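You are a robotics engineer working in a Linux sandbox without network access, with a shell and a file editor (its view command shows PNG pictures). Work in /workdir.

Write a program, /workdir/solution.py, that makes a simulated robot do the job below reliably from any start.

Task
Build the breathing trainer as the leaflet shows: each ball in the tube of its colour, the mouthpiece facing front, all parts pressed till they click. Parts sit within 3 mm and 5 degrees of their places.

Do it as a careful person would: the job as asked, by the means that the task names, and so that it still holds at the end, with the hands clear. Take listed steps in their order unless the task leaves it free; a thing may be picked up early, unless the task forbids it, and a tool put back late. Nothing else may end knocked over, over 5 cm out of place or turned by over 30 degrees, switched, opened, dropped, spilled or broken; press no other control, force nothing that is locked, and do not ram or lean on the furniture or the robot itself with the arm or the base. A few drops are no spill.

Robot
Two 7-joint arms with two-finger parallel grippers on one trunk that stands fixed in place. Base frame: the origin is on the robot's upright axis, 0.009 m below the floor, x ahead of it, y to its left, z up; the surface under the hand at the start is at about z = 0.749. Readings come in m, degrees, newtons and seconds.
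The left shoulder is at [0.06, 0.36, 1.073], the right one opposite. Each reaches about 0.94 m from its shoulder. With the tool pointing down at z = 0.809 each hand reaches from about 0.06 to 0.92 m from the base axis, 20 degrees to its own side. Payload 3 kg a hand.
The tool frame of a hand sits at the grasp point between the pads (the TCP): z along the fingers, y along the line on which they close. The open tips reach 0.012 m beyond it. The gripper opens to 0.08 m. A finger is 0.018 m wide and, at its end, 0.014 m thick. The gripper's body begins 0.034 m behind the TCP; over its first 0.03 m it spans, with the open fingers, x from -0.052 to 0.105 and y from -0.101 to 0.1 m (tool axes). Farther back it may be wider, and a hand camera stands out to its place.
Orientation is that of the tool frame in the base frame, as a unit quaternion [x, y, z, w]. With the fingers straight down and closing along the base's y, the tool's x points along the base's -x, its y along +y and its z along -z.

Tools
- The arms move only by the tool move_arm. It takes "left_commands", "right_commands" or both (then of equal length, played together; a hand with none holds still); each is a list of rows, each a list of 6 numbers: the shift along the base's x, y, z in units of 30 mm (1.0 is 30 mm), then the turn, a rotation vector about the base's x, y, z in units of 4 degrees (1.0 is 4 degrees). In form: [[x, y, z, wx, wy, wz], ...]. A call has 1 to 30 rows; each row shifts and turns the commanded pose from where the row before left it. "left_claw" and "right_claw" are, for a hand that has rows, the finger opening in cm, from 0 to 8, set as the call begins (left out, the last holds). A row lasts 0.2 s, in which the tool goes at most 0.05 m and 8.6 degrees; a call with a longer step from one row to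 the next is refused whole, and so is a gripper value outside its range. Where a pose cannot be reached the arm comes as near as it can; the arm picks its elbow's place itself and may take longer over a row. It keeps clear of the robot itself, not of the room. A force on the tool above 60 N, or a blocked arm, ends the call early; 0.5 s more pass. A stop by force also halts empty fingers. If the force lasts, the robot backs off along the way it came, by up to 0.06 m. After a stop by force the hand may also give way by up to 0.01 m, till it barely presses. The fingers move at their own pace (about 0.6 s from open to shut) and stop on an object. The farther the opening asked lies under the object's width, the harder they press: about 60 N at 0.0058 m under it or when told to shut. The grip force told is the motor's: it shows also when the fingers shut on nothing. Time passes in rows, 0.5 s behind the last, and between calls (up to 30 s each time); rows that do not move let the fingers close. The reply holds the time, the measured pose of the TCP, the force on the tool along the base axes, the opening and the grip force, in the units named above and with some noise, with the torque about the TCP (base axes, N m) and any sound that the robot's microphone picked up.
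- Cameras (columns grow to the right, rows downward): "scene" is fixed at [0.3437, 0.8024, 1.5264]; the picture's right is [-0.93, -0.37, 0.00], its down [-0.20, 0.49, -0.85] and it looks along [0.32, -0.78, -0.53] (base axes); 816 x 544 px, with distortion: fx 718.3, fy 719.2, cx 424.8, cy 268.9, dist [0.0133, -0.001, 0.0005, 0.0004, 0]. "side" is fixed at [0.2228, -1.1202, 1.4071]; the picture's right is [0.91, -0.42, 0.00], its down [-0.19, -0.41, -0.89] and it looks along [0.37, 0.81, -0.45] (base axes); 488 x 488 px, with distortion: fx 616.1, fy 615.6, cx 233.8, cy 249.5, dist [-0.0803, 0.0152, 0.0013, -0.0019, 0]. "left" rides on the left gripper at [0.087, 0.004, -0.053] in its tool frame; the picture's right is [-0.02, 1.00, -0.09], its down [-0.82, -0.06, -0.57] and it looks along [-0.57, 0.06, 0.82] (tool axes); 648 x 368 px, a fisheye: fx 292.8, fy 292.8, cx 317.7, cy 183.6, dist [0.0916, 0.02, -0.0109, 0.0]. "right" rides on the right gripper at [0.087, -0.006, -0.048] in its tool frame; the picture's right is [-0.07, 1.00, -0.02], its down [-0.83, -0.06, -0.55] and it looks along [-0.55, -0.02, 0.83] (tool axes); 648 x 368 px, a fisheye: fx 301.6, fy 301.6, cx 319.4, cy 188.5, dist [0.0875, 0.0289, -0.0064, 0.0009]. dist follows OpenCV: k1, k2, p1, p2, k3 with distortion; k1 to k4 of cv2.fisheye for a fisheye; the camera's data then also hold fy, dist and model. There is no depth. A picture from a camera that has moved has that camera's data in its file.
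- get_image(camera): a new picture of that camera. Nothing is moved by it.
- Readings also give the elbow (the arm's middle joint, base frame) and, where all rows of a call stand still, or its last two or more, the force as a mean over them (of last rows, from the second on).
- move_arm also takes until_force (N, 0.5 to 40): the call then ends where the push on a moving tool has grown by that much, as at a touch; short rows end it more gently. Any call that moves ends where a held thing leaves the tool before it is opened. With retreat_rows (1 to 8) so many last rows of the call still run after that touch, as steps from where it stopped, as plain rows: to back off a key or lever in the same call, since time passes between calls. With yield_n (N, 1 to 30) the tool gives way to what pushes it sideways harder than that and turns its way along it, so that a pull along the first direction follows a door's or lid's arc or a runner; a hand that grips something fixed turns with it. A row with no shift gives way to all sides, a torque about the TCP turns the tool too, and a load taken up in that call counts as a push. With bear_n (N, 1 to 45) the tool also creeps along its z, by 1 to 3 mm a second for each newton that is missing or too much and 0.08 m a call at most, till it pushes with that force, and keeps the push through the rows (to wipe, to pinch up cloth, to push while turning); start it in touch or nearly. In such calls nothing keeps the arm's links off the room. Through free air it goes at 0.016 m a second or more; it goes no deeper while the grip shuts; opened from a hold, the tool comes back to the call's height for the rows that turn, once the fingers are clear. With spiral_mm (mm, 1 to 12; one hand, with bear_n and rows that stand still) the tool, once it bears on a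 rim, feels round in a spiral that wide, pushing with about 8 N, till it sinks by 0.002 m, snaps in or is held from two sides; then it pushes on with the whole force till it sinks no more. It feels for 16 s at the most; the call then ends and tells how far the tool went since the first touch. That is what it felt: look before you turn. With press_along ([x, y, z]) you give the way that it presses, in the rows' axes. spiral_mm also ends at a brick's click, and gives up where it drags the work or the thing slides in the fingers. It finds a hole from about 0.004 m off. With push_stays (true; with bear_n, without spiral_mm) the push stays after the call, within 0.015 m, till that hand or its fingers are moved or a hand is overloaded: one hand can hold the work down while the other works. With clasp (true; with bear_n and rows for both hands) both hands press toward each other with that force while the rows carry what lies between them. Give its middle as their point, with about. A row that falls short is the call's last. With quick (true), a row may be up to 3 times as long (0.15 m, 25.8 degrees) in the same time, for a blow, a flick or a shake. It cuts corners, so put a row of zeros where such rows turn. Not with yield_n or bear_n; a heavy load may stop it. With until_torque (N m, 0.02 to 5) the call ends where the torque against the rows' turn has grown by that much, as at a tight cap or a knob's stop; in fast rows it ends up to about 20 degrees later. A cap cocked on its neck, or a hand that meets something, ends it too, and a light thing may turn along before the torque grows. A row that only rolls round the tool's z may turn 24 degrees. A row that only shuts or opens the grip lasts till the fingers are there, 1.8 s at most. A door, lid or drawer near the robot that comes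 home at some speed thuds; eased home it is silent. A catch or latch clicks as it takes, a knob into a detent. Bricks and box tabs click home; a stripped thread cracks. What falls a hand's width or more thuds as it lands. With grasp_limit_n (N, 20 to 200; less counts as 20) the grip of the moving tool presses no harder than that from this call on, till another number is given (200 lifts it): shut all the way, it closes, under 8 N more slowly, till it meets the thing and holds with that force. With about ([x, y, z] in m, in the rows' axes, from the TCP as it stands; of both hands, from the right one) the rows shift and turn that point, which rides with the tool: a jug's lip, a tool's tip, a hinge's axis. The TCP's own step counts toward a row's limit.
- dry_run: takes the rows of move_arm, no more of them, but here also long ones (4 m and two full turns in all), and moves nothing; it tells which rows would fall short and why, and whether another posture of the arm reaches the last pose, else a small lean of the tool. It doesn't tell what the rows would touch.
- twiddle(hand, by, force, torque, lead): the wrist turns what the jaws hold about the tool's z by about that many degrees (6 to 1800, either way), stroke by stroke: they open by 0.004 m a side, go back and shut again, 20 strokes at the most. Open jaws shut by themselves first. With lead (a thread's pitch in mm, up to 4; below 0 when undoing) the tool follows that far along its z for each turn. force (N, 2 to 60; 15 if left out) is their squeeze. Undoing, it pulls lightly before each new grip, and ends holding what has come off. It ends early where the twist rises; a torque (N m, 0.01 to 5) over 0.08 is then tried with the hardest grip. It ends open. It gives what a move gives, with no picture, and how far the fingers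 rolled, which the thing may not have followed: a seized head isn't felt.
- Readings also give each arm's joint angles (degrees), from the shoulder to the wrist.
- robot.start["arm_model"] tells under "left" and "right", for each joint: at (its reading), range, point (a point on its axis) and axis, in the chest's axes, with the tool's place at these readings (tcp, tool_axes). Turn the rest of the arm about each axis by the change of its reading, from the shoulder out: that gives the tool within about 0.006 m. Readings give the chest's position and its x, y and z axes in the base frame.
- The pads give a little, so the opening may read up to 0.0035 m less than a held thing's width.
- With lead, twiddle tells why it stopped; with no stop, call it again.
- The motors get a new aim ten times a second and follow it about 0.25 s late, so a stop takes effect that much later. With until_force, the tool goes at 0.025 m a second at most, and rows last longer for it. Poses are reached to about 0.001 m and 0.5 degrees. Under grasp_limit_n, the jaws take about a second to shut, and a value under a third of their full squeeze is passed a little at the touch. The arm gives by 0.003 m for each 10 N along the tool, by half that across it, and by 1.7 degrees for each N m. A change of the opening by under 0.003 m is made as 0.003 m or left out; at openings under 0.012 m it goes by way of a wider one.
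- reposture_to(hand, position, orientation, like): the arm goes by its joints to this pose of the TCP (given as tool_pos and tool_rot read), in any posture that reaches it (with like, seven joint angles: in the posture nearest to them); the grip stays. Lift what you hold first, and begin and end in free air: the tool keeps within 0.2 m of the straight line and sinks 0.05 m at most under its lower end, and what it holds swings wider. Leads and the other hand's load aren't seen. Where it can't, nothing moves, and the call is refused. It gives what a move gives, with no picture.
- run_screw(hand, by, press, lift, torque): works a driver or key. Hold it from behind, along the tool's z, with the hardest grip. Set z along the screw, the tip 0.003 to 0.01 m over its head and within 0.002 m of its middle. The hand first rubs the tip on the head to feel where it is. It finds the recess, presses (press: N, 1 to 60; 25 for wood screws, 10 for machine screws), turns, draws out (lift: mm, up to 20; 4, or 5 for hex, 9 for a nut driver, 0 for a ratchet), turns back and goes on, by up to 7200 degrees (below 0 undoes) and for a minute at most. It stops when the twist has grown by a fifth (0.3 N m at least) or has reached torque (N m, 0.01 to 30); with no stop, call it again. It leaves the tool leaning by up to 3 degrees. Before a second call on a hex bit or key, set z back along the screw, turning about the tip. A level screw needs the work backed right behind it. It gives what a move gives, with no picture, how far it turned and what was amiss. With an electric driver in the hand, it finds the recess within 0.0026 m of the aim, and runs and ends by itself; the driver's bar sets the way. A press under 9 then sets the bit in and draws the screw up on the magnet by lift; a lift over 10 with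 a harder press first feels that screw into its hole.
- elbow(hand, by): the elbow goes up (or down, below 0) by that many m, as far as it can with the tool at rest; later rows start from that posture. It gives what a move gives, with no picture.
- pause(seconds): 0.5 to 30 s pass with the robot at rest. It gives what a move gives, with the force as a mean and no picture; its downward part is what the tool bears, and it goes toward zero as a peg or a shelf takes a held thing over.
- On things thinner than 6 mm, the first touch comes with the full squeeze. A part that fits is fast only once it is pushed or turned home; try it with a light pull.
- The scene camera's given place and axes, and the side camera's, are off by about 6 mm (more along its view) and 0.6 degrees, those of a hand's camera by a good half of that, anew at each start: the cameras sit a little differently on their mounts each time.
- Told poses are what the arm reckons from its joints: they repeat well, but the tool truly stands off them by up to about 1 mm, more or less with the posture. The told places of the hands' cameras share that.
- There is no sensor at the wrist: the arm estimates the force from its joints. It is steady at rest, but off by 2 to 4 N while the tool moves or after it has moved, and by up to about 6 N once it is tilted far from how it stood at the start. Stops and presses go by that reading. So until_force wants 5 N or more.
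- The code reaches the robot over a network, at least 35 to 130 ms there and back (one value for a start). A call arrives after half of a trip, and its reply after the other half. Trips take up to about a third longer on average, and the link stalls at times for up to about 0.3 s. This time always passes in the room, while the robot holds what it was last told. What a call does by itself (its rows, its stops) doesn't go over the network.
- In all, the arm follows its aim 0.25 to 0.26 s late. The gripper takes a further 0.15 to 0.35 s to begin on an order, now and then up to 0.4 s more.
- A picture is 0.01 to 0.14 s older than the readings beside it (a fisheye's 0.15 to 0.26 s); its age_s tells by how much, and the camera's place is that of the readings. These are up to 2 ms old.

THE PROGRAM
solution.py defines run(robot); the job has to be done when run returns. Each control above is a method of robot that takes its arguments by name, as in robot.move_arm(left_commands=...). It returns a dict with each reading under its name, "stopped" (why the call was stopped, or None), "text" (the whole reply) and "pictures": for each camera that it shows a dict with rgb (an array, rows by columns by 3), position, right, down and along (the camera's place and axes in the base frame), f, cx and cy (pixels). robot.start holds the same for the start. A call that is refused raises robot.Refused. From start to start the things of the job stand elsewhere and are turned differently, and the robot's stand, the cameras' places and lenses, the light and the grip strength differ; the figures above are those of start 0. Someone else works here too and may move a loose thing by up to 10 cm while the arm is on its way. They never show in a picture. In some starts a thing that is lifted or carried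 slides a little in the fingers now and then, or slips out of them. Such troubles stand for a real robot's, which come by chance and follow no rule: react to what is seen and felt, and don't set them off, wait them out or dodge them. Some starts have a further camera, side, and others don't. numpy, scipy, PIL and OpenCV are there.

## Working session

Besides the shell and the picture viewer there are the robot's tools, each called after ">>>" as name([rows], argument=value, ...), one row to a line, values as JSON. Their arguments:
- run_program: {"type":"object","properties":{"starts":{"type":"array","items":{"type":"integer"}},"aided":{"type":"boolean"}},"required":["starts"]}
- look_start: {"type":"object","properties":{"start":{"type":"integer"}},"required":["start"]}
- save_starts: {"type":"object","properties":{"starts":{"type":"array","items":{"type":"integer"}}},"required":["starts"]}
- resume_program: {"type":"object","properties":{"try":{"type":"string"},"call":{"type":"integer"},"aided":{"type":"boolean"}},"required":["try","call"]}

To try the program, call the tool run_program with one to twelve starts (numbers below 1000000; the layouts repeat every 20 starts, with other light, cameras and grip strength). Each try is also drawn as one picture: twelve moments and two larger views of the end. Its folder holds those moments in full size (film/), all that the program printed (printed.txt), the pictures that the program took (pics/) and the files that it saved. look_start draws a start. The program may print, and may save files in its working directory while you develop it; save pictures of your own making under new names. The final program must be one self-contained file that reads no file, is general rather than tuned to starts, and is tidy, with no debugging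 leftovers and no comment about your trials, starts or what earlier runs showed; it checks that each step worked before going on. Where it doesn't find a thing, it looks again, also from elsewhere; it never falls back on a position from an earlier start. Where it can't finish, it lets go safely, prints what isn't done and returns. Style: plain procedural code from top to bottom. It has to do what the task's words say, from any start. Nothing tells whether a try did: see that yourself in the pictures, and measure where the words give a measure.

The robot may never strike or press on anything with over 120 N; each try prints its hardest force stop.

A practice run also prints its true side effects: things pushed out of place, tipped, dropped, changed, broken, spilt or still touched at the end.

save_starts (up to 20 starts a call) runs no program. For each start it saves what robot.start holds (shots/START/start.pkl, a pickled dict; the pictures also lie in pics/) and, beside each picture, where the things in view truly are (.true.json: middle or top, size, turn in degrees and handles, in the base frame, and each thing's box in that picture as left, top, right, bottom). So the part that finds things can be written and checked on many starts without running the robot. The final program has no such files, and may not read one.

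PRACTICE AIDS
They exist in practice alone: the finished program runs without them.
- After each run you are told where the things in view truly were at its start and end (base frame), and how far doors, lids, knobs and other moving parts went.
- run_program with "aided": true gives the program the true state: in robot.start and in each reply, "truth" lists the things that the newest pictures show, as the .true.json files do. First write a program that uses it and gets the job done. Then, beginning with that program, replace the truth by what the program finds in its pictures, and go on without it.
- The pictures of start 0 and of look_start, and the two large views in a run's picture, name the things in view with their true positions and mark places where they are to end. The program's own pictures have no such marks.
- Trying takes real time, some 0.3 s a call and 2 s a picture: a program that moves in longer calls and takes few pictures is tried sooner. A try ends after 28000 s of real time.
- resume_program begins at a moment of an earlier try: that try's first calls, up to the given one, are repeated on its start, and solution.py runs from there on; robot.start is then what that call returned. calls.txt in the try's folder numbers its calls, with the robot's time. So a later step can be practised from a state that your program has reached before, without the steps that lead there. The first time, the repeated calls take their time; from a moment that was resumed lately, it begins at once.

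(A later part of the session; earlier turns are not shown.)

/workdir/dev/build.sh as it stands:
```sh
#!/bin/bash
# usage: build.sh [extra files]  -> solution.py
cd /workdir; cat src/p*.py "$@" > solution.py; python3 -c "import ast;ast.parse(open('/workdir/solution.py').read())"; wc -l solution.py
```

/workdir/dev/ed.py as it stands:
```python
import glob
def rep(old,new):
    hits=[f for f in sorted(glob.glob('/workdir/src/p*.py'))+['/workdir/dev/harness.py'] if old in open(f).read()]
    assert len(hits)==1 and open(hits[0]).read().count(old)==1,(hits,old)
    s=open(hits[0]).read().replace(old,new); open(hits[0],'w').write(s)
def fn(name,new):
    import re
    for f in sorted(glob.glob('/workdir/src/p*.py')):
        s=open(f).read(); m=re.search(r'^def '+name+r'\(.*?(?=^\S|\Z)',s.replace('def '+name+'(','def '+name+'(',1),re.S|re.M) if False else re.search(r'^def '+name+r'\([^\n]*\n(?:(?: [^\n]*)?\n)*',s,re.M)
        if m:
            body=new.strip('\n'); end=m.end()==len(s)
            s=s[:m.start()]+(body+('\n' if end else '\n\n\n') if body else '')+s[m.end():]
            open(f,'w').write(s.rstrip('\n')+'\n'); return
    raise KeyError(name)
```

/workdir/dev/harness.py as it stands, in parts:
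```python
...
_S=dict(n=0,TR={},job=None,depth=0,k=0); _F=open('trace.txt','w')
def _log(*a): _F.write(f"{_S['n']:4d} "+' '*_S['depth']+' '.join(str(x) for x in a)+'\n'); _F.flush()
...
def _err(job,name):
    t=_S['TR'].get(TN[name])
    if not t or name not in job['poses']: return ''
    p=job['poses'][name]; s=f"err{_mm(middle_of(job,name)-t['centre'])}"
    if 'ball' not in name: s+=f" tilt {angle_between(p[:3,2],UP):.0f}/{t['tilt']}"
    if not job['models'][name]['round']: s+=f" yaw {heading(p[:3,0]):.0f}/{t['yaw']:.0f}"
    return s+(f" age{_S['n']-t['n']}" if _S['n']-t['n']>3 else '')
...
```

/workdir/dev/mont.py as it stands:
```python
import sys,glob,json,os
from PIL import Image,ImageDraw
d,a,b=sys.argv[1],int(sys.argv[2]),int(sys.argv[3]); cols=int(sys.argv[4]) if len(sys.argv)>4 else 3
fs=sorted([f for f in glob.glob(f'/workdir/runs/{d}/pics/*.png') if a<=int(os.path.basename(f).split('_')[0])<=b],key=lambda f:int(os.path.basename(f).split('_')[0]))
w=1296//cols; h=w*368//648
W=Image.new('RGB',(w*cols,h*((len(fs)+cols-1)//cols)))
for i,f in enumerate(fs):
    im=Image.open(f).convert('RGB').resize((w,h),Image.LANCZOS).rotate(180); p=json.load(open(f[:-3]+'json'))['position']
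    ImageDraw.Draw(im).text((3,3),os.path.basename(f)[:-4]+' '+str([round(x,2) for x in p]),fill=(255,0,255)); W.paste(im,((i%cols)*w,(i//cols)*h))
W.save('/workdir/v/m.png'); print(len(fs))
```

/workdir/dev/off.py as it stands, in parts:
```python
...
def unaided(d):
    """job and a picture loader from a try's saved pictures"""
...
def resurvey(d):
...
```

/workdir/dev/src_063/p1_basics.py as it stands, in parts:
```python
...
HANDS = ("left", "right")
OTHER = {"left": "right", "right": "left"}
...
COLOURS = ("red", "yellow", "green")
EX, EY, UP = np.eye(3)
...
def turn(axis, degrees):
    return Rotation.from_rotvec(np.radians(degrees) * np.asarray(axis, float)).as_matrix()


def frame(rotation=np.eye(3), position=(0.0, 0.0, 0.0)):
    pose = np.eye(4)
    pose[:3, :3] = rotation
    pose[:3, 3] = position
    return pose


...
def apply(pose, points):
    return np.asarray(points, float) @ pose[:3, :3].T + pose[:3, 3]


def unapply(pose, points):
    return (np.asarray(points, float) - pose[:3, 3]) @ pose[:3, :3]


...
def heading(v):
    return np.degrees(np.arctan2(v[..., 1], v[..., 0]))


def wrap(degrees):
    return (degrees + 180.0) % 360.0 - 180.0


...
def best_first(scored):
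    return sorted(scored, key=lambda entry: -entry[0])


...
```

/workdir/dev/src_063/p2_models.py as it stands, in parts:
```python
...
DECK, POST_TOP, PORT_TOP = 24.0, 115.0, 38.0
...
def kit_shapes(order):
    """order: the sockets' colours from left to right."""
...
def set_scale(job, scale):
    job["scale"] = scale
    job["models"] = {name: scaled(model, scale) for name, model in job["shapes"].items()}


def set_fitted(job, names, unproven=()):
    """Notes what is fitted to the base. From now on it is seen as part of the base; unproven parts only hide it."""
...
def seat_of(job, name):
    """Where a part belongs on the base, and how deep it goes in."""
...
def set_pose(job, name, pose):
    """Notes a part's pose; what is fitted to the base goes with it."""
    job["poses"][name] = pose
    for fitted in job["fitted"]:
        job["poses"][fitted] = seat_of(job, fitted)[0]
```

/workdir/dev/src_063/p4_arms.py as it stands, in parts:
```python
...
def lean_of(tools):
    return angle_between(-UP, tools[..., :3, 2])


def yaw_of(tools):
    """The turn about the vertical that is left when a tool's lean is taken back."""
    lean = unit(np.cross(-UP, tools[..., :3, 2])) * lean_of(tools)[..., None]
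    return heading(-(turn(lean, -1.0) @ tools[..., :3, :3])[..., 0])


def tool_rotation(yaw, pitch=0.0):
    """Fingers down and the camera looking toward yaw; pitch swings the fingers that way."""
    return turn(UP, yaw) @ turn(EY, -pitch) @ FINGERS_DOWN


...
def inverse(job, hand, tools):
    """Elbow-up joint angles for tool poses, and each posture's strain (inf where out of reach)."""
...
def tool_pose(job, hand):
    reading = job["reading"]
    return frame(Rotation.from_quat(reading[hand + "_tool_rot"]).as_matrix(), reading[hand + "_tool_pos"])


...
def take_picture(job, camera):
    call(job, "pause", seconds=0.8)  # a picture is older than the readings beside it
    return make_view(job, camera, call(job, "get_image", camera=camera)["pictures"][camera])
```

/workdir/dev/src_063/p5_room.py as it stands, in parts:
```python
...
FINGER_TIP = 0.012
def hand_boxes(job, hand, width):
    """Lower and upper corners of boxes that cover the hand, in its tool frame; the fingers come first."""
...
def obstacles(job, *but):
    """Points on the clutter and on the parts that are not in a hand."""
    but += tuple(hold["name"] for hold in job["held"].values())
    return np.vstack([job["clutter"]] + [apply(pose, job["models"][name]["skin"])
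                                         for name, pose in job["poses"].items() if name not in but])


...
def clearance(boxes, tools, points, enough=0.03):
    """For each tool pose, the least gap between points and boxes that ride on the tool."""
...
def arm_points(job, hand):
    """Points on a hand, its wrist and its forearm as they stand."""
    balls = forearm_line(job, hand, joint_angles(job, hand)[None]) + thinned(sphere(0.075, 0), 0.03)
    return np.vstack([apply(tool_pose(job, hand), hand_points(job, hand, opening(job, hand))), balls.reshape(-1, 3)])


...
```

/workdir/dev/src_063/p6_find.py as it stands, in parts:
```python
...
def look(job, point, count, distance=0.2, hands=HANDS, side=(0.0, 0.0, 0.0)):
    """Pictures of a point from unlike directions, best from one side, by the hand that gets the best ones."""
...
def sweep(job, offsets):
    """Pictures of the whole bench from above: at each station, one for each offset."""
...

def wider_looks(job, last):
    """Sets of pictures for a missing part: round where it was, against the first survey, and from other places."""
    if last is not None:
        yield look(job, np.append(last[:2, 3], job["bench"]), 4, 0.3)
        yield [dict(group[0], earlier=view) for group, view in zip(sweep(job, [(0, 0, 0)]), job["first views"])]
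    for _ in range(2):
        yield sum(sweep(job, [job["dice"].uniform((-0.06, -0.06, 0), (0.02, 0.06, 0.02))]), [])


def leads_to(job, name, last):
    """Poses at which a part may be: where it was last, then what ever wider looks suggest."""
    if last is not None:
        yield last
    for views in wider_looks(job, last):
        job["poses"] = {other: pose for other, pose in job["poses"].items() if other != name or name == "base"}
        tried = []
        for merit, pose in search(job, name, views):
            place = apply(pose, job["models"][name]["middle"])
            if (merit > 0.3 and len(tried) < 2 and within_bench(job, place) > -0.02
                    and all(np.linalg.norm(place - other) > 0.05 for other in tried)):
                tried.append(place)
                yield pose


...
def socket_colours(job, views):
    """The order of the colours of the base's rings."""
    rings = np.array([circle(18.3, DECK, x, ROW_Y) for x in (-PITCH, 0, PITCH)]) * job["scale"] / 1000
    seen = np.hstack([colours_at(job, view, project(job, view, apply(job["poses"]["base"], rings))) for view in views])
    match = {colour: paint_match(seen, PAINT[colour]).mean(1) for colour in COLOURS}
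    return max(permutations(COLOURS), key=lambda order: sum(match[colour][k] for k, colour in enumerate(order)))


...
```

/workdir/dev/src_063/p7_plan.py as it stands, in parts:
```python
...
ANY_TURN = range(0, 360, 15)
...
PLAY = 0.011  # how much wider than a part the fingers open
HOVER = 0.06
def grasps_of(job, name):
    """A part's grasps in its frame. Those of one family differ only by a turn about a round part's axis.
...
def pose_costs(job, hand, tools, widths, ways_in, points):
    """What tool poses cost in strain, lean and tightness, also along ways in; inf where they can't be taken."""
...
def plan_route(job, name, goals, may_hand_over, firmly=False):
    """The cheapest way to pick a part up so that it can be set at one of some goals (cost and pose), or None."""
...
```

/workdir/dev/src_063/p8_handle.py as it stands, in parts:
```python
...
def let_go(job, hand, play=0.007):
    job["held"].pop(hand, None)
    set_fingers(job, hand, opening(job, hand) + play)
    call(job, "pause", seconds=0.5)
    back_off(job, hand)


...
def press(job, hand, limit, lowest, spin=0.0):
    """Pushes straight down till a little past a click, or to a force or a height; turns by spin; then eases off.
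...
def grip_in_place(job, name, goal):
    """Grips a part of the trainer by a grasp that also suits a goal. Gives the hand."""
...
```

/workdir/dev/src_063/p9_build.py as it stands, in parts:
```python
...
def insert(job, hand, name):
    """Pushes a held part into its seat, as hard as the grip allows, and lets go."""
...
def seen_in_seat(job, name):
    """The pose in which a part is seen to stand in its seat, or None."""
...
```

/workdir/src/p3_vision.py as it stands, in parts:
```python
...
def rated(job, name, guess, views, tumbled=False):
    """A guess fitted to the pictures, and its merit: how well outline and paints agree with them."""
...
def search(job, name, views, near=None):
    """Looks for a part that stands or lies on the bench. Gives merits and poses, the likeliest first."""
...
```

```bash
cd /workdir; python3 - <<'E'
import sys; sys.path.insert(0,'dev')
from ed import *
fn('wider_looks','''
def wider_looks(job, last):
    """Sets of pictures for a missing part: round where it was, against the first survey, and from other places.

    Each comes after the least merit that is worth a close look."""
    if last is not None:
        yield 0.3, look(job, np.append(last[:2, 3], job["bench"]), 4, 0.3)
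        yield 0.3, [dict(group[0], earlier=view) for group, view in zip(sweep(job, [(0, 0, 0)]), job["first views"])]
    for least in (0.3, 0.2):
        yield least, sum(sweep(job, [job["dice"].uniform((-0.06, -0.06, 0), (0.02, 0.06, 0.02))]), [])
''')
rep('for views in wider_looks(job, last):','for least, views in wider_looks(job, last):')
rep('if (merit > 0.3 and len(tried) < 2','if (merit > least and len(tried) < 2')
E
cat runs/063_start145/printed.txt; ls runs/063_start145/pics/*.png | sed 's/.*\///' | sort -n | tail -75 | tr '\n' ' '; wc -l runs/063_start145/calls.txt
```

```text
Setback: the red tube can't be brought to its seat as it is held.
Setback: stopped in row 23 (right hand): the held thing left the tool.
Setback: stopped in row 26 (left hand): the held thing left the tool.
Setback: the mouthpiece is not seen to face front.
Setback: the mouthpiece is not seen to face front.
Setback: the mouthpiece is not seen to face front.
Setback: the mouthpiece is not seen to face front.
Setback: the mouthpiece is not seen to face front.
The breathing trainer is built.
1064_left.png 1069_left.png 1074_left.png 1084_right.png 1091_right.png 1101_left.png 1103_right.png 1118_left.png 1128_left.png 1133_left.png 1139_left.png 1146_left.png 1152_left.png 1182_left.png 1187_left.png 1217_left.png 1223_left.png 1254_left.png 1259_left.png 1290_left.png 1297_left.png 1327_left.png 1332_left.png 1344_left.png 1350_left.png 1355_left.png 1360_left.png 1391_left.png 1396_left.png 1433_right.png 1438_right.png 1467_right.png 1472_right.png 1502_right.png 1507_right.png 1519_right.png 1524_right.png 1530_right.png 1535_right.png 1565_right.png 1570_right.png 1599_right.png 1604_right.png 1634_right.png 1640_right.png 1670_right.png 1675_right.png 1687_right.png 1693_right.png 1699_right.png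 1704_right.png 1735_right.png 1740_right.png 1769_right.png 1775_right.png 1805_right.png 1811_right.png 1840_right.png 1845_right.png 1857_right.png 1863_right.png 1869_right.png 1875_right.png 1904_right.png 1910_right.png 1940_right.png 1946_right.png 1976_right.png 1983_right.png 2013_right.png 2019_right.png 2031_right.png 2037_right.png 2042_right.png 2048_right.png 1980 runs/063_start145/calls.txt
```

```bash
cd /workdir; python3 dev/mont.py 063_start145 1128 1472 4
```

```text
25
```

View /workdir/v/m.png

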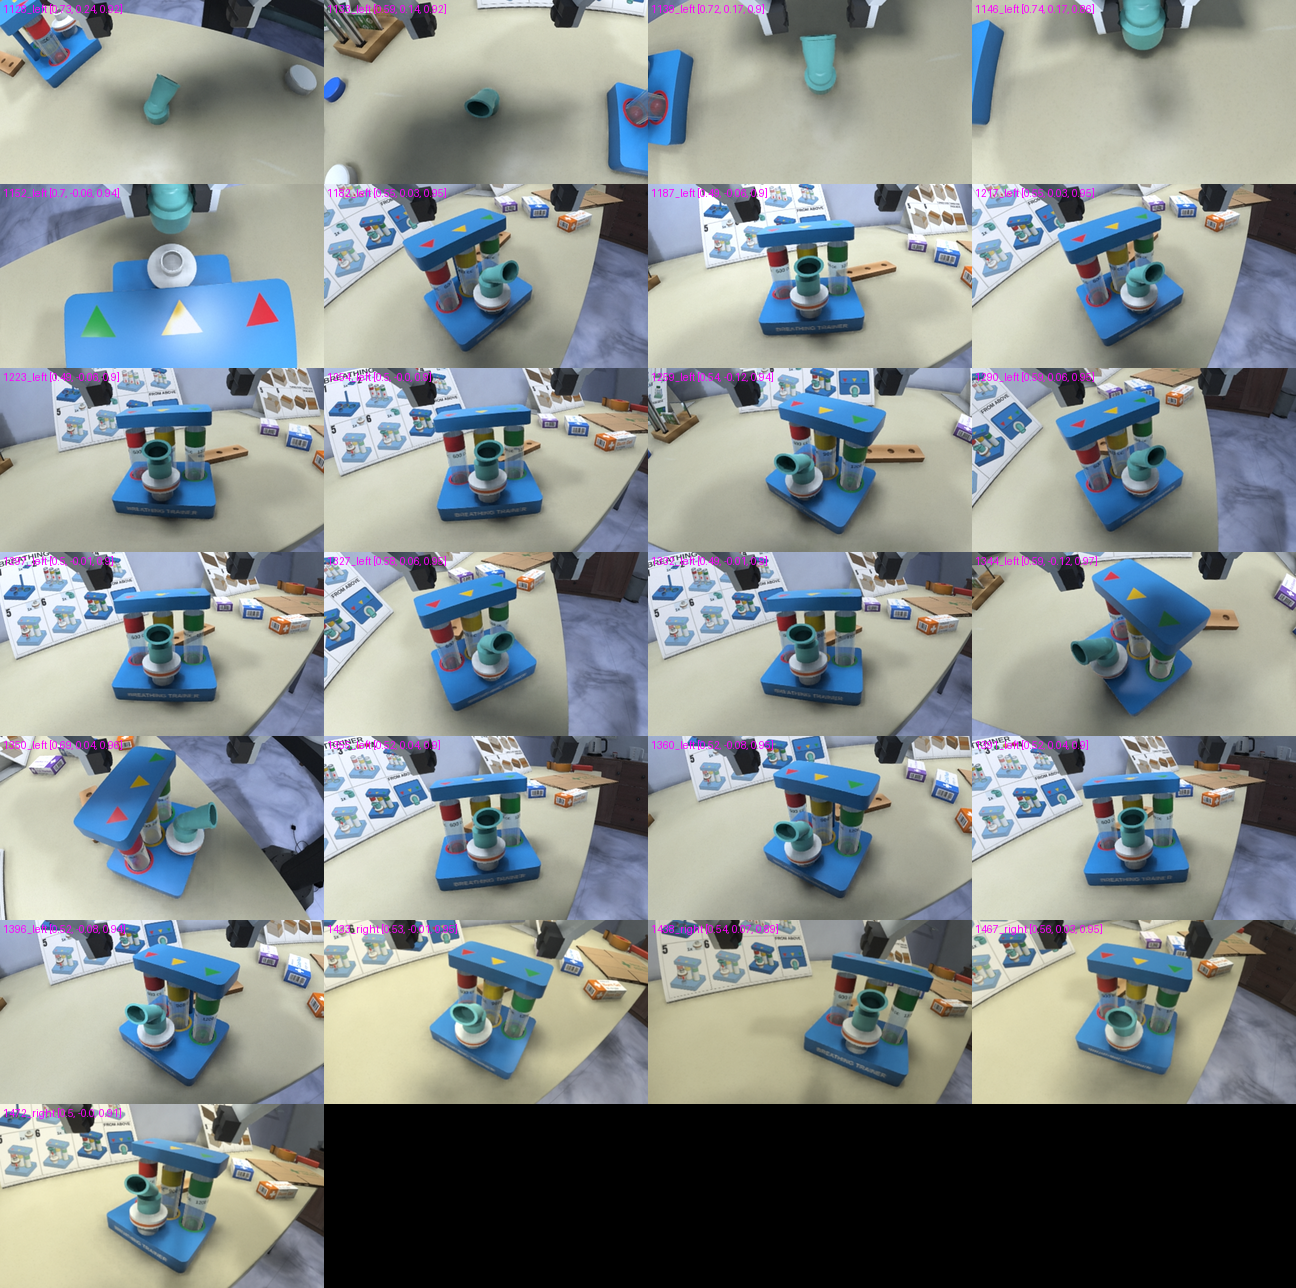

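```bash
cd /workdir; cat src/p7_plan.py | sed -n 1,400p | grep -n "^def " ; sed -n '/^def fingertip_pose/,/^def [a-z]*_*[^f]/p' src/p7_plan.py; cat > /tmp/a.py <<'E'
exec(open('/workdir/dev/off.py').read())
d='063_start145'
job,groups,close=resurvey(d); B=job['bench']
job['order']=socket_colours(job,close); job['shapes']=kit_shapes(job['order']); set_scale(job,job['scale'])
_,fs,load=unaided(d); N={int(os.path.basename(f).split('_')[0]):f for f in fs}
ks=[k for k in N if k>=1182]
names=[c+k for k in(' tube',' ball') for c in COLOURS]+['top','filter']
job['poses']={'base':frame(turn(UP,-90),(.66,-.06,B))}; set_fitted(job,names,['mouthpiece'])
for i,(a,b) in enumerate(zip(ks[::2],ks[1::2])):
    V=[load(N[a]),load(N[b])]
    m,p=best_first([rated(job,'base',job['poses']['base']@frame(turn(UP,y)),V) for y in (0,-5)]+(search(job,'base',V,job['poses']['base'][:3,3]) if i==0 else []))[0]
    set_pose(job,'base',p); view_trainer=lambda job,n:V
    q=seen_in_seat(job,'mouthpiece')
    print(a,V[0]['camera'],round(m,2),p[:2,3],round(heading(p[:3,0]),1),None if q is None else round(wrap(heading(q[:3,0])-heading(p[:3,0])),1))
    if i==0: pickle.dump({k:v for k,v in job.items() if k not in('robot','shapes','models')},open('v/j145.pkl','wb'))
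E
python3 /tmp/a.py; grep -n get_image runs/063_start145/calls.txt | tail -66 | head -10
```

```text
22:def grasps_of(job, name):
39:def above_floor(job, name, pose, tools, widths):
48:def pose_costs(job, hand, tools, widths, ways_in, points):
76:def finger_ends(tools, widths):
82:def pick_costs(job, hand, name, grasps):
102:def place_costs(job, hand, name, goal, grasps, able):
111:def meeting(job, giver, give, take, places):
137:def hand_gaps(job, giver, give, given, takes, taken):
143:def plan_handover(job, giver, give, width, grasps, costs, tries, least_gap):
160:def least_by_family(grasps, costs):
166:def plan_route(job, name, goals, may_hand_over, firmly=False):
194:def placing(job, hand, goals):
214:def fingertip_pose(job, spots, width, points, pitches, yaws=ANY_TURN, ways=()):
def fingertip_pose(job, spots, width, points, pitches, yaws=ANY_TURN, ways=()):
    """The cheapest way to set the fingertips' lowest edge on one of some spots: cost, hand and tool pose."""
    tools = np.array([frame(tool_rotation(yaw, pitch), spot) @ frame(position=(-0.009 * np.sign(pitch), 0, -FINGER_TIP))
                      for spot in spots for yaw in yaws for pitch in pitches])
    best = (np.inf, None, None)
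    for hand in HANDS:
        costs = pose_costs(job, hand, tools, np.full(len(tools), width), [0.04 * UP, *ways], points)
        costs += np.linalg.norm(tool_pose(job, hand)[:3, 3] - spots[0])
        best = cheapest(best, (costs.min(), hand, tools[costs.argmin()]))
    return best
1182 left 0.53 [ 0.691 -0.051] -90.4 9.0
1217 left 0.53 [ 0.691 -0.057] -99.2 8.4
1254 left 0.55 [ 0.689 -0.064] -107.4 8.5
1290 left 0.56 [ 0.686 -0.069] -116.2 8.1
1327 left 0.59 [ 0.685 -0.075] -124.1 8.3
1344 left 0.6 [ 0.685 -0.076] -124.0 7.6
1355 left 0.55 [ 0.685 -0.075] -123.7 7.4
1391 left 0.62 [ 0.682 -0.08 ] -131.1 7.7
1433 right 0.59 [ 0.68  -0.082] -138.3 6.9
1467 right 0.56 [ 0.678 -0.083] -145.3 6.0
1502 right 0.57 [ 0.675 -0.083] -151.2 5.8
1519 right 0.59 [ 0.675 -0.083] -151.0 6.7
1530 right 0.62 [ 0.675 -0.083] -151.2 6.1
1565 right 0.62 [ 0.673 -0.083] -157.1 5.3
1599 right 0.61 [ 0.67  -0.083] -161.8 5.1
1634 right 0.6 [ 0.669 -0.085] -166.5 4.7
1670 right 0.61 [ 0.667 -0.085] -170.8 4.5
1687 right 0.57 [ 0.667 -0.085] -170.5 5.2
1699 right 0.66 [ 0.667 -0.084] -170.8 4.8
1735 right 0.62 [ 0.665 -0.085] -175.1 4.4
1769 right 0.61 [ 0.663 -0.084] -180.0 3.7
1805 right 0.61 [ 0.662 -0.082] 177.1 3.0
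1840 right 0.62 [ 0.662 -0.08 ] 174.6 3.7
1857 right 0.58 [ 0.663 -0.081] 174.6 3.2
1869 right 0.62 [ 0.663 -0.08 ] 174.3 3.2
1904 right 0.61 [ 0.663 -0.08 ] 172.1 2.8
1940 right 0.64 [ 0.662 -0.079] 170.6 2.6
1976 right 0.61 [ 0.662 -0.078] 168.2 2.5
2013 right 0.63 [ 0.661 -0.077] 165.6 2.1
2031 right 0.59 [ 0.661 -0.077] 165.6 2.4
2042 right 0.65 [ 0.661 -0.077] 165.6 2.2
1071:1071 1829.5 s get_image
1077:1077 1844.2 s get_image
1084:1084 1852.9 s get_image
1089:1089 1860.8 s get_image
1119:1119 1896.6 s get_image
1124:1124 1902.4 s get_image
1154:1154 1954.0 s get_image
1159:1159 1959.8 s get_image
1190:1190 2012.8 s get_image
1195:1195 2018.6 s get_image
```

```bash
cd /workdir; sed -n 1,213p src/p7_plan.py; sed -n '/^def set_fitted/,$p' src/p2_models.py
```

```text
# ---------------------------------------------------------------- choosing grasps

ANY_TURN = range(0, 360, 15)
# Where a part can be gripped: place and width (mm), the hand's turns about the part's z, and a cost.
HANDLES = {
    "base": [((0, POST_Y, 94), 12.0, (off, 180 + off), abs(off) / 40) for off in range(-75, 91, 15)]
    + [((0, PORT_Y, 40), 21.8, ANY_TURN, 4.0)],
    "top": [((x, 0, 12), 58.0, (0, 180), abs(x) / 25) for x in (0, -20, 20, -42, 42)],
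    "tube": [((0, 0, z), 29.0, ANY_TURN, 0.0) for z in (92, 75, 52, 30)],
    "ball": [((0, 0, 4), 21.0, ANY_TURN, 0.0)],
    "filter": [((0, 0, 25), 48.0, ANY_TURN, 0.0), ((0, 0, 49), 22.0, ANY_TURN, 0.5), ((0, 0, 2), 28.6, ANY_TURN, 1.0)],
    "mouthpiece": [(apply(SPOUT, (0, 0, 18)), 27.0, (90, 270), 0.0)]
    + [((0, 0, 8), 28.6, ANY_TURN, 0.3), ((0, 0, 2), 28.6, ANY_TURN, 1.6)]
    + [((0, y, z), 28.6, (90, 270), (z - 16) / 5 + abs(y) / 10) for y in (0, -3) for z in (16, 18, 20, 22, 24, 26)],
}
PLAY = 0.011  # how much wider than a part the fingers open
HOVER = 0.06


def grasps_of(job, name):
    """A part's grasps in its frame. Those of one family differ only by a turn about a round part's axis.

    Only firm ones can push a part home: held by its spout, the mouthpiece cocks and jams."""
    model, rows = job["models"][name], []
    for k, (place, width, turns, cost) in enumerate(HANDLES[model["type"]]):
        place, width = np.array(place) * job["scale"] / 1000, width * job["scale"] / 1000
        pitches = range(-50, 51, 10) if model["type"] in ("ball", "base") else range(-170, 181, 10)
        tools = np.array([frame(tool_rotation(yaw, pitch), place) for pitch in pitches for yaw in turns])
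        low, high = hand_boxes(job, "left", width + 0.004)
        free = ((clearance((low[:FINGER_BOXES], high[:FINGER_BOXES]), tools, model["skin"], 0.004) > 0)
                & (clearance((low[FINGER_BOXES:], high[FINGER_BOXES:]), tools, model["skin"], 0.004) > 0.003))
        rows += [(tools[i], width, cost, 1000 * k + (i // len(turns) if model["round"] else i), abs(place[1]) < 0.005)
                 for i in np.nonzero(free)[0]]
    return dict(zip(("tool", "width", "cost", "family", "firm"), map(np.array, zip(*rows))))


def above_floor(job, name, pose, tools, widths):
    """Raises tool poses till the fingertips clear what a part rests on. Gives them and how far each rose."""
    floor = pose[2, 3] - 0.0062 * job["scale"] if "ball" in name else job["bench"] + 0.0015
    slopes = np.abs(tools[:, 2, :3])
    tips = tools[:, 2, 3] - slopes[:, 0] * 0.009 - slopes[:, 1] * (widths / 2 + 0.02) - slopes[:, 2] * FINGER_TIP
    rise = np.maximum(0.0, floor - tips)
    return shifted(tools, rise[:, None] * UP), rise


def pose_costs(job, hand, tools, widths, ways_in, points):
    """What tool poses cost in strain, lean and tightness, also along ways in; inf where they can't be taken."""
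    costs = np.full(len(tools), np.inf)
    if len(tools):
        points = points[np.linalg.norm(points - tools[:, :3, 3].mean(0), axis=1) < 0.45]
    for width in np.unique(widths):
        low, high = hand_boxes(job, hand, width)
        low[FINGER_BOXES:] -= 0.003
        high[FINGER_BOXES:] += 0.003
        gaps = lowest_point((low[FINGER_BOXES:], high[FINGER_BOXES:]), tools) - job["bench"]
        able = np.nonzero((widths == width) & (lean_of(tools) < 72) & (gaps > 0))[0]
        joints, strain = inverse(job, hand, tools[able])
        costs[able] = strain + (lean_of(tools[able]) / 45) ** 2
        able, joints = able[np.isfinite(strain)], joints[np.isfinite(strain)]
        if not len(able):
            continue
        gaps[able] = np.minimum(gaps[able], arm_clearance(job, hand, joints, points))
        near = points[cKDTree(tools[able, :2, 3]).query(points[:, :2])[0] < 0.22]
        for offset in [np.zeros(3)] + [share * way for way in ways_in for share in (0.3, 0.65, 1.0)]:
            gaps[able] = np.minimum(gaps[able], clearance((low, high), shifted(tools, offset)[able], near, 0.016))
            costs[able[gaps[able] < 0.0003]] = np.inf
            able = able[np.isfinite(costs[able])]
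        for way in ways_in:
            costs[able] += 0.2 * inverse(job, hand, shifted(tools, way)[able])[1]
        costs[able] += 2 * ramp(gaps[able], 0.016, 0) ** 2
    return costs


def finger_ends(tools, widths):
    """Where the two fingers end, opened for parts of some widths."""
    aside = tools[..., :3, 1] * (np.asarray(widths)[..., None] / 2 + 0.013)
    return np.array([tools[..., :3, 3] + FINGER_TIP * tools[..., :3, 2] + side * aside for side in (1, -1)])


def pick_costs(job, hand, name, grasps):
    """The tool poses that take a part where it is, and their costs; places where the fingers failed cost more."""
    pose = job["poses"][name]
    tools, rise = above_floor(job, name, pose, pose @ grasps["tool"], grasps["width"])
    slant = np.degrees(np.arcsin(np.minimum(1, np.abs(tools[:, 2, 1]))))
    highest = 0.0115 if reach_to(job, middle_of(job, name)) > 0.85 else 0.0095
    costs = grasps["cost"] + (slant / 15) ** 2 + 4 * (rise > 0.0095)
    costs[(rise > highest) | (slant >= 40)] = np.inf
    able = np.isfinite(costs)
    doubtful = clutter_near(job, name, 0.03)  # stereo smears round a part's outline
    costs[able] += pose_costs(job, hand, tools[able], grasps["width"][able] + PLAY, [-HOVER * tools[able, :3, 2], 0.05 * UP],
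                              obstacles(dict(job, clutter=job["clutter"][~doubtful]), name))
    ends = finger_ends(tools, grasps["width"])
    tips = np.vstack([ends - back * tools[:, :3, 2] for back in (0.012, 0.03)])
    costs += 0.2 * cKDTree(job["clutter"][doubtful]).query_ball_point(tips, 0.012, return_length=True).sum(0)
    for miss in job["misses"]:
        costs += 1.5 * ((np.linalg.norm((ends - miss)[..., :2], axis=2) < 0.015) & (ends[..., 2] < miss[2] + 0.001)).sum(0)
    return tools, costs


def place_costs(job, hand, name, goal, grasps, able):
    """What it costs to set a part at a goal and let go, with each of the grasps that are able."""
    tools = above_floor(job, name, goal, goal @ grasps["tool"], grasps["width"])[0][able]
    costs = np.where(able, grasps["cost"], np.inf)
    costs[able] += pose_costs(job, hand, tools, grasps["width"][able] + 0.005,
                              [-0.05 * tools[:, :3, 2], 0.06 * UP], obstacles(job, name))
    return costs


def meeting(job, giver, give, take, places):
    """The cheapest pose, at one of some places, of a part that one hand gives by a grasp and the other takes."""
    across = unit((take[:3, 2] - give[:3, 2]) * SIDE[giver])
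    downward = unit(take[:3, 2] + give[:3, 2] + 1e-4 * np.cross(across, give[:3, 1]))
    level = np.array([np.cross(downward, across), across, -downward])
    angles = np.array(list(product(range(0, 360, 30), (0, -25, 25), (0, -30, 30))))
    rotations = Rotation.from_euler("yxz", angles, degrees=True).as_matrix() @ level
    poses = np.reshape([frame(rotation, place - rotation @ give[:3, 3]) for rotation in rotations for place in places],
                       (-1, 4, 4))
    costs = 5 * edge_risk(job, poses[:, :3, 3]) + 6 * ((poses @ give)[:, 2, 3] - job["bench"] - 0.26)
    stands = [(giver, give), (OTHER[giver], take)]
    stands += [(hand, grasp @ frame(position=-HOVER * UP)) for hand, grasp in stands]
    points = thinned(obstacles(job), 0.01)
    for hand, grasp in stands:
        tools = poses @ grasp
        costs[(lean_of(tools) > 100) | (lowest_point(hand_boxes(job, hand, 0.08), tools) < job["bench"] + 0.03)] = np.inf
        able = np.isfinite(costs)
        joints, strain = inverse(job, hand, tools[able])
        strain[arm_clearance(job, hand, joints, points) < 0.02] = np.inf
        costs[able] += 0.5 * strain + (lean_of(tools[able]) / 180) ** 2
    for k in np.argsort(costs)[:min(200, np.isfinite(costs).sum())]:
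        if all(clearance(hand_boxes(job, hand, 0.08), [poses[k] @ grasp], points)[0] > 0.025 for hand, grasp in stands):
            return costs[k], poses[k]
    return np.inf, None


def hand_gaps(job, giver, give, given, takes, taken):
    """For poses of the taking hand, its least gap to the giving one, with their fingers open or shut on these widths."""
    points = apply(give, np.vstack([hand_points(job, giver, given + play) for play in (0.0, PLAY)]))
    return np.min([clearance(hand_boxes(job, OTHER[giver], taken + play), takes, points, 0.02) for play in (0.0, PLAY)], 0)


def plan_handover(job, giver, give, width, grasps, costs, tries, least_gap):
    """How the other hand best takes over, given what its grasps cost: cost, grasp's index and part's pose."""
    apart = angle_between(grasps["tool"][:, :3, 2], give[:3, 2])
    costs = np.where(apart > 75, costs + ramp(apart, 110, 75), np.inf)
    for taken in np.unique(grasps["width"]):
        able = np.isfinite(costs) & (grasps["width"] == taken)
        gaps = hand_gaps(job, giver, give, width, grasps["tool"][able], taken)
        costs[able] += np.where(gaps > least_gap, 1.5 * ramp(gaps, 0.02, 0) ** 2, np.inf)
    best = (np.inf, None, None)
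    places = [(x, y, job["bench"] + 0.26) for x, y in ((0.62, 0.0), (0.64, 0.12), (0.64, -0.12), (0.69, 0.0))]
    for k in np.argsort(costs)[:tries]:
        if costs[k] + 0.3 < best[0]:
            cost, pose = meeting(job, giver, give, grasps["tool"][k], places)
            best = cheapest(best, (cost + costs[k], k, pose))
    return best


def least_by_family(grasps, costs):
    least = np.full(grasps["family"].max() + 1, np.inf)
    np.minimum.at(least, grasps["family"], costs)
    return least[grasps["family"]]


def plan_route(job, name, goals, may_hand_over, firmly=False):
    """The cheapest way to pick a part up so that it can be set at one of some goals (cost and pose), or None."""
    grasps, best = grasps_of(job, name), {"cost": np.inf}
    goals, usable = sorted(goals, key=lambda goal: goal[0]), grasps["firm"] | (not firmly)
    picks = {hand: pick_costs(job, hand, name, grasps) for hand in HANDS}

    def route(cost, hand, k, onward=None):
        grasp = np.linalg.inv(job["poses"][name]) @ picks[hand][0][k]
        found = {"cost": cost, "hand": hand, "grasp": grasp, "width": grasps["width"][k], "onward": onward}
        return found if cost < best["cost"] else best

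    for goal_cost, goal in goals:
        for hand, (_, costs) in picks.items():
            able = usable & (goal_cost + least_by_family(grasps, costs) < best["cost"])
            costs = goal_cost + costs + least_by_family(grasps, place_costs(job, hand, name, goal, grasps, able))
            best = route(costs.min(), hand, costs.argmin())
    for hand, (tools, costs) in picks.items() if may_hand_over and goals else []:
        if costs.min() + 3 < best["cost"]:
            onward = least_by_family(grasps, np.min([cost + place_costs(job, OTHER[hand], name, goal, grasps, usable)
                                                     for cost, goal in goals[:8]], 0))
            for k in np.argsort(costs)[:40]:
                if costs[k] + onward.min() + 3.5 < best["cost"]:
                    give = np.linalg.inv(job["poses"][name]) @ tools[k]
                    cost = plan_handover(job, hand, give, grasps["width"][k], grasps, onward, 4, 0.003)[0]
                    best = route(costs[k] + cost + 2.5, hand, k, (grasps, onward))
    return best if np.isfinite(best["cost"]) else None


def placing(job, hand, goals):
    """The cheapest of some goals for what a hand holds, as it sits in the fingers: cost and tool pose.

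    A slide that only one picture showed is left out of account if it would leave no goal."""
    hold, best = job["held"][hand], (np.inf, None)
    name, model = hold["name"], job["models"][hold["name"]]
    grasp = np.linalg.inv(hold["pose"])
    tools = np.array([frame(turn(UP, yaw)) @ grasp for yaw in (range(0, 360, 10) if model["round"] else [0])])
    grasps = {"tool": tools, "width": np.full(len(tools), hold["width"]), "cost": 0.0}
    for goal_cost, goal in sorted(goals, key=lambda goal: goal[0]):
        if goal_cost < best[0]:
            placed, rise = above_floor(job, name, goal, goal @ tools, grasps["width"])
            costs = goal_cost + place_costs(job, hand, name, goal, grasps, rise < 0.008) + 200 * rise
            best = cheapest(best, (costs.min(), placed[costs.argmin()]))
    if np.isfinite(best[0]) or hold["pose"] is hold["sure"]:
        return best
    hold["pose"] = hold["sure"]
    return placing(job, hand, goals)


def set_fitted(job, names, unproven=()):
    """Notes what is fitted to the base. From now on it is seen as part of the base; unproven parts only hide it."""
    base = scaled(job["shapes"]["base"], job["scale"])
    job["fitted"] = list(dict.fromkeys([*names, *unproven]))
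    set_pose(job, "base", job["poses"]["base"])
    for name in job["fitted"]:
        model, seat = job["models"][name], unapply(job["poses"]["base"], job["poses"][name][:3, 3])
        base["screens"] = base["screens"] + [planes @ frame(position=-seat) for planes in model["opaque"]]
        if name not in unproven and "ball" not in name:
            for key in ("at", "step", "face1", "face2", "outward", "kind", "paint"):
                base[key] = np.concatenate([base[key], model[key] + seat if key == "at" else model[key]])
            base["patches"] += [(points + seat, normals, paint) for points, normals, paint in model["patches"]
                                if paint != "clear"]
    job["models"]["base"] = base


def resting(job, name, rotation, place):
    """The pose of a part that lies on the bench with its middle over a place."""
    model = job["models"][name]
    position = np.array([place[0], place[1], 0.0]) - rotation @ model["middle"]
    position[2] = job["bench"] - (model["corners"] @ rotation[2]).min()
    return frame(rotation, position)


def middle_of(job, name):
    return apply(job["poses"][name], job["models"][name]["middle"])


def gap_to(job, name, points):
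    """About how far points are outside a part."""
    local = unapply(job["poses"][name], points)
    return np.min([(local @ planes[:, :3].T + planes[:, 3]).max(-1) for planes in job["models"][name]["solids"]], 0)


def seat_of(job, name):
    """Where a part belongs on the base, and how deep it goes in."""
    colour, kind = name.split()[0], job["models"][name]["type"]
    x = PITCH * (job["order"].index(colour) - 1) if colour in COLOURS else 0.0
    y, z, depth = SEATS[kind]
    millimetre = job["scale"] / 1000
    return job["poses"]["base"] @ frame(position=np.array([x, y, z]) * millimetre), depth * millimetre


def set_pose(job, name, pose):
    """Notes a part's pose; what is fitted to the base goes with it."""
    job["poses"][name] = pose
    for fitted in job["fitted"]:
        job["poses"][fitted] = seat_of(job, fitted)[0]
```

```bash
cd /workdir; cat > /tmp/a.py <<'E'
exec(open('/workdir/dev/off.py').read())
job=pickle.load(open('v/j145.pkl','rb')); job['shapes']=kit_shapes(job['order']); set_scale(job,job['scale']); set_fitted(job,job['fitted']); B=job['bench']
job['clutter']=job['clutter'][np.linalg.norm(job['clutter'][:,:2]-(.66,0),axis=1)>.2]
for x,y,yaw in((.691,-.051,-90),(.64,0,-90),(.62,.1,-105),(.7,.12,-75),(.66,-.14,-75),(.72,0,-120)):
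    set_pose(job,'base',frame(turn(UP,yaw),(x,y,B))); seat=seat_of(job,'mouthpiece')[0]; job['poses']['mouthpiece']=seat@frame(turn(UP,9))
    r=plan_route(job,'mouthpiece',[(0.,seat)],False,True); h=r['hand']; T=job['poses']['mouthpiece']@r['grasp']
    J=dict(job,reading=dict(job['reading'])); J['reading'].update({h+'_tool_pos':T[:3,3],h+'_tool_rot':Rotation.from_matrix(T[:3,:3]).as_quat(),h+'_joint angles':inverse(job,h,T)[0][0],h+'_grip_width':.029})
    g=grasps_of(job,'top'); tools=job['poses']['top']@g['tool']; pts=np.vstack([obstacles(job,'top'),arm_points(J,h)])
    c=g['cost']+pose_costs(J,OTHER[h],tools,g['width']+PLAY,[-HOVER*tools[:,:3,2]],pts); k=c.argmin()
    print((x,y,yaw),h,r['grasp'][:3,3],round(lean_of(T)),round(yaw_of(T)),'| brace',np.isfinite(c).sum(),round(c[k],1),g['tool'][k][:3,3],round(lean_of(tools[k])),round(yaw_of(tools[k])),clearance(hand_boxes(job,OTHER[h],.07),tools[k:k+1],arm_points(J,h),.1))
E
python3 /tmp/a.py
```

```text
(0.691, -0.051, -90) left [-0.    -0.003  0.022] 20 -171 | brace 0 inf [0.    0.    0.012] 170 -90 [-0.015]
(0.64, 0, -90) left [-0.    -0.003  0.022] 20 -171 | brace 0 inf [0.    0.    0.012] 170 -90 [-0.015]
(0.62, 0.1, -105) left [ 0.    -0.003  0.022] 20 174 | brace 0 inf [0.    0.    0.012] 170 -105 [-0.015]
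(0.7, 0.12, -75) left [ 0.    -0.003  0.022] 20 -156 | brace 0 inf [0.    0.    0.012] 170 -75 [-0.015]
(0.66, -0.14, -75) left [ 0.    -0.003  0.022] 20 -156 | brace 0 inf [0.    0.    0.012] 170 -75 [-0.015]
(0.72, 0, -120) left [ 0.    -0.003  0.022] 20 159 | brace 0 inf [0.    0.    0.012] 170 -120 [-0.015]
```

```bash
cd /workdir; cat > /tmp/a.py <<'E'
exec(open('/workdir/dev/off.py').read())
job=pickle.load(open('v/j145.pkl','rb')); job['shapes']=kit_shapes(job['order']); set_scale(job,job['scale']); set_fitted(job,job['fitted']); B=job['bench']
job['clutter']=job['clutter'][np.linalg.norm(job['clutter'][:,:2]-(.66,0),axis=1)>.2]
print(job['models']['top']['corners'].min(0),job['models']['top']['corners'].max(0),job['models']['base']['corners'].min(0),job['models']['base']['corners'].max(0))
for x,y,yaw in((.691,-.051,-90),(.64,0,-90),(.62,.1,-105),(.7,.12,-75),(.66,-.14,-75),(.72,0,-120)):
    set_pose(job,'base',frame(turn(UP,yaw),(x,y,B))); seat=seat_of(job,'mouthpiece')[0]; job['poses']['mouthpiece']=seat@frame(turn(UP,9))
    r=plan_route(job,'mouthpiece',[(0.,seat)],False,True); T=job['poses']['mouthpiece']@r['grasp']
    for h in HANDS:
        if not np.isfinite(inverse(job,h,T)[1][0]): continue
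        J=dict(job,reading=dict(job['reading'])); J['reading'].update({h+'_tool_pos':T[:3,3],h+'_tool_rot':Rotation.from_matrix(T[:3,:3]).as_quat(),h+'_joint angles':inverse(job,h,T)[0][0],h+'_grip_width':.029})
        A=arm_points(J,h); print((x,y,yaw),h,h==r['hand'])
        for nm,spots in(('top',[(s*58,20,18) for s in(1,-1)]),('base',[(s*60,y,DECK) for s in(1,-1) for y in(-45,45)])):
            spots=apply(job['poses'][nm],np.array(spots)*job['scale']/1000)
            tools = np.array([frame(tool_rotation(yw, pitch), spot) @ frame(position=(-0.009 * np.sign(pitch), 0, -FINGER_TIP)) for spot in spots for yw in ANY_TURN for pitch in range(-60,61,15)])
            c=pose_costs(J,OTHER[h],tools,np.zeros(len(tools)),[-.05*tools[:,:3,2],.02*UP],np.vstack([obstacles(job,nm),A])); k=c.argmin()
            print('   ',nm,np.isfinite(c).sum(),round(c[k],1),unapply(job['poses']['base'],tools[k][:3,3]),round(lean_of(tools[k])),round(yaw_of(tools[k])),clearance(hand_boxes(job,OTHER[h],.0),tools[k:k+1],A,.1))
        for nm in (job['order'][0]+' tube',job['order'][2]+' tube'):
            g=grasps_of(job,nm); tools=job['poses'][nm]@g['tool']
            c=pose_costs(J,OTHER[h],tools,g['width']+PLAY,[-HOVER*tools[:,:3,2]],np.vstack([obstacles(job,nm),A])); k=c.argmin()
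            if np.isfinite(c[k]): print('   ',nm,np.isfinite(c).sum(),round(c[k],1),g['tool'][k][:3,3],round(lean_of(tools[k])),round(yaw_of(tools[k])))
E
python3 /tmp/a.py
```

```text
[-0.063 -0.029  0.   ] [0.063 0.029 0.018] [-0.069 -0.055  0.   ] [0.069 0.055 0.113]
(0.691, -0.051, -90) left True
    top 6 0.7 [0.056 0.042 0.138] 30 135 [0.014]
    base 0 inf [ 0.059 -0.038  0.037] 60 0 [-0.008]
    green tube 1 3.6 [0.    0.    0.051] 70 -75
(0.691, -0.051, -90) right False
    top 8 1.6 [-0.056  0.043  0.138] 30 60 [0.009]
    base 0 inf [ 0.059 -0.038  0.037] 60 0 [-0.009]
    red tube 1 3.6 [0.    0.    0.051] 70 75
(0.64, 0, -90) left True
    top 10 0.4 [0.056 0.042 0.138] 30 150 [0.021]
    base 0 inf [ 0.059 -0.038  0.037] 60 0 [-0.008]
    green tube 1 3.7 [0.    0.    0.051] 70 -75
(0.64, 0, -90) right False
    top 18 1.6 [-0.059  0.045  0.138] 45 60 [0.012]
    base 0 inf [ 0.059 -0.038  0.037] 60 0 [-0.009]
    red tube 1 3.7 [0.    0.    0.051] 70 75
(0.62, 0.1, -105) left True
    top 19 0.4 [0.056 0.042 0.138] 30 135 [0.021]
    base 0 inf [ 0.058 -0.039  0.037] 60 0 [-0.009]
    green tube 1 4.0 [0.    0.    0.051] 70 -90
(0.62, 0.1, -105) right False
    top 18 1.6 [-0.059  0.045  0.138] 45 -135 [0.012]
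    base 0 inf [ 0.058 -0.039  0.037] 60 0 [-0.012]
    red tube 1 3.6 [0.    0.    0.051] 70 60
(0.7, 0.12, -75) left True
    top 0 inf [0.059 0.049 0.137] 60 0 [0.031]
    base 0 inf [ 0.061 -0.039  0.037] 60 0 [-0.009]
(0.7, 0.12, -75) right False
    top 20 1.6 [-0.059  0.045  0.138] 45 75 [0.012]
    base 0 inf [ 0.061 -0.039  0.037] 60 0 [-0.009]
(0.66, -0.14, -75) left True
    top 2 2.3 [0.059 0.045 0.138] 45 -45 [0.008]
    base 0 inf [ 0.061 -0.039  0.037] 60 0 [-0.009]
    green tube 1 3.6 [0.    0.    0.051] 70 -60
(0.66, -0.14, -75) right False
    top 20 1.6 [-0.059  0.045  0.138] 45 75 [0.012]
    base 0 inf [ 0.061 -0.039  0.037] 60 0 [-0.009]
    red tube 1 3.9 [0.    0.    0.051] 70 90
(0.72, 0, -120) left True
    top 18 0.4 [0.056 0.042 0.138] 30 120 [0.021]
    base 0 inf [ 0.056 -0.039  0.037] 60 0 [-0.015]
    green tube 1 5.0 [0.    0.    0.051] 70 -105
(0.72, 0, -120) right False
    top 0 inf [0.054 0.049 0.137] 60 0 [-0.008]
    base 0 inf [ 0.056 -0.039  0.037] 60 0 [-0.019]
```

```bash
cd /workdir; cat > dev/x_job.py <<'E'

def _load(robot,f):
    job=pickle.load(open(f,'rb')); job['robot']=robot; job['shapes']=kit_shapes(job['order']); set_scale(job,job['scale']); set_fitted(job,job['fitted'])
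    job['reading']=dict(job['reading'],**robot.start)
    for h in HANDS: job['lenses'][h]=np.linalg.inv(tool_pose(job,h))@take_picture(job,h)['told']
    return job
E
cat > /tmp/x.py <<'E'

_nudge=nudge
def nudge(job,hand,step,twist=(0.,0.,0.),count=1):
    r=_nudge(job,hand,step,twist,count)
    if count>1: _log('nudge',np.round(twist,1),job['reading'][hand+'_ft_force'],job['reading'][hand+'_ft_torque'],round(yaw_of(tool_pose(job,hand)),1))
    return r
def _run(robot):
    job=_load(robot,'/workdir/v/j145.pkl')
    for t in _S['TR'].values():
        if t['name'] in('mouthpiece','trainer base'): _log(t['name'],t['centre'],t['yaw'])
    pose=seen_in_seat(job,'mouthpiece')
    for push in (10,30,50):
        if pose is None: return
        seat=seat_of(job,'mouthpiece')[0]; job['poses']['mouthpiece']=pose
        hand=grip_in_place(job,'mouthpiece',seat); _log(hand,job['reading'][hand+'_grasp_force'],job['reading'][hand+'_ft_torque'],round(yaw_of(tool_pose(job,hand)),1))
        press(job,hand,push,tool_pose(job,hand)[2,3]-.006,-9); let_go(job,hand)
        pose=seen_in_seat(job,'mouthpiece'); _log(_err(job,'base'))
E
dev/build.sh dev/harness.py dev/x_job.py /tmp/x.py
```

```text
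2468 solution.py
```

>>> resume_program(try="063_start145", call=1124, aided=true)

```text
start 145: the program ran to its end; ended at 2097 s after 122 calls; force stops 0; side effects: none; picture: runs/066_start145/film.png
truly, at the start (base frame, m): trainer base middle [0.765, 0.047, 0.794], turned -86.0 degrees; red ball middle [0.794, -0.173, 0.756], turned -3.0 degrees; yellow ball middle [0.806, -0.215, 0.756], turned -153.0 degrees; green ball middle [0.782, -0.13, 0.756], turned 98.0 degrees; red banded tube middle [0.644, -0.126, 0.751], turned -73.0 degrees; yellow banded tube middle [0.769, 0.193, 0.751], turned 33.0 degrees; green banded tube middle [0.586, 0.051, 0.751], turned 116.0 degrees; trainer top middle [0.579, 0.238, 0.746], turned 30.0 degrees; breath filter middle [0.871, 0.059, 0.761], turned 51.0 degrees; mouthpiece middle [0.657, -0.24, 0.762], turned 5.0 degrees; grooved post middle [0.726, 0.448, 0.826], turned -93.0 degrees; white dust cap middle [0.515, 0.322, 0.745], turned -116.0 degrees; grooved post middle [0.73, 0.519, 0.826], turned -93.0 degrees; blue dust cap middle [0.627, 0.457, 0.745], turned -79.0 degrees; blue eye cup middle [0.523, 0.439, 0.757], turned -43.0 degrees; picture plate middle [0.775, 0.481, 0.777], turned -93.0 degrees
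truly, at the end (base frame, m): trainer base middle [0.691, -0.066, 0.794], turned -109.0 degrees; red ball middle [0.718, -0.029, 0.757], turned 106.0 degrees; yellow ball middle [0.704, -0.069, 0.757], turned 31.0 degrees; green ball middle [0.692, -0.11, 0.757], turned -71.0 degrees; red banded tube middle [0.718, -0.03, 0.799], turned 48.0 degrees; yellow banded tube middle [0.705, -0.07, 0.799], turned -39.0 degrees; green banded tube middle [0.691, -0.11, 0.799], turned 71.0 degrees; trainer top middle [0.714, -0.073, 0.852], turned -108.0 degrees; breath filter middle [0.658, -0.054, 0.784], turned 42.0 degrees; mouthpiece middle [0.649, -0.053, 0.82], turned -100.0 degrees; ball holder middle [0.795, -0.172, 0.743], turned -74.0 degrees; burn gel box middle [0.709, -0.43, 0.752], turned -100.0 degrees; brown carton front bottom flap middle [0.764, -0.647, 0.739], turned to 0.0 degrees (shut 90.0, open 0.0); brown carton left bottom flap middle [0.78, -0.615, 0.745], turned to 0.0 degrees (shut 90.0, open 0.0); brown carton back bottom flap middle [0.715, -0.788, 0.748], turned to 0.0 degrees (shut 90.0, open 0.0); white dust cap middle [0.515, 0.322, 0.745], turned -116.0 degrees
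truly, parts that move: brown carton front bottom flap turns from 90 (shut) to 0 (open) degrees: 0 at the start, 0 to 0 on the way, 0 at the end; brown carton left bottom flap turns from 90 (shut) to 0 (open) degrees: 0 at the start, 0 to 0 on the way, 0 at the end; brown carton back bottom flap turns from 90 (shut) to 0 (open) degrees: 0 at the start, 0 to 0 on the way, 0 at the end; brown carton left wall turns from 90 (shut) to 0 (open) degrees: 2 at the start, 2 to 2 on the way, 2 at the end; brown carton right bottom flap turns from 90 (shut) to 0 (open) degrees: -0 at the start, -0 to -0 on the way, -0 at the end
```

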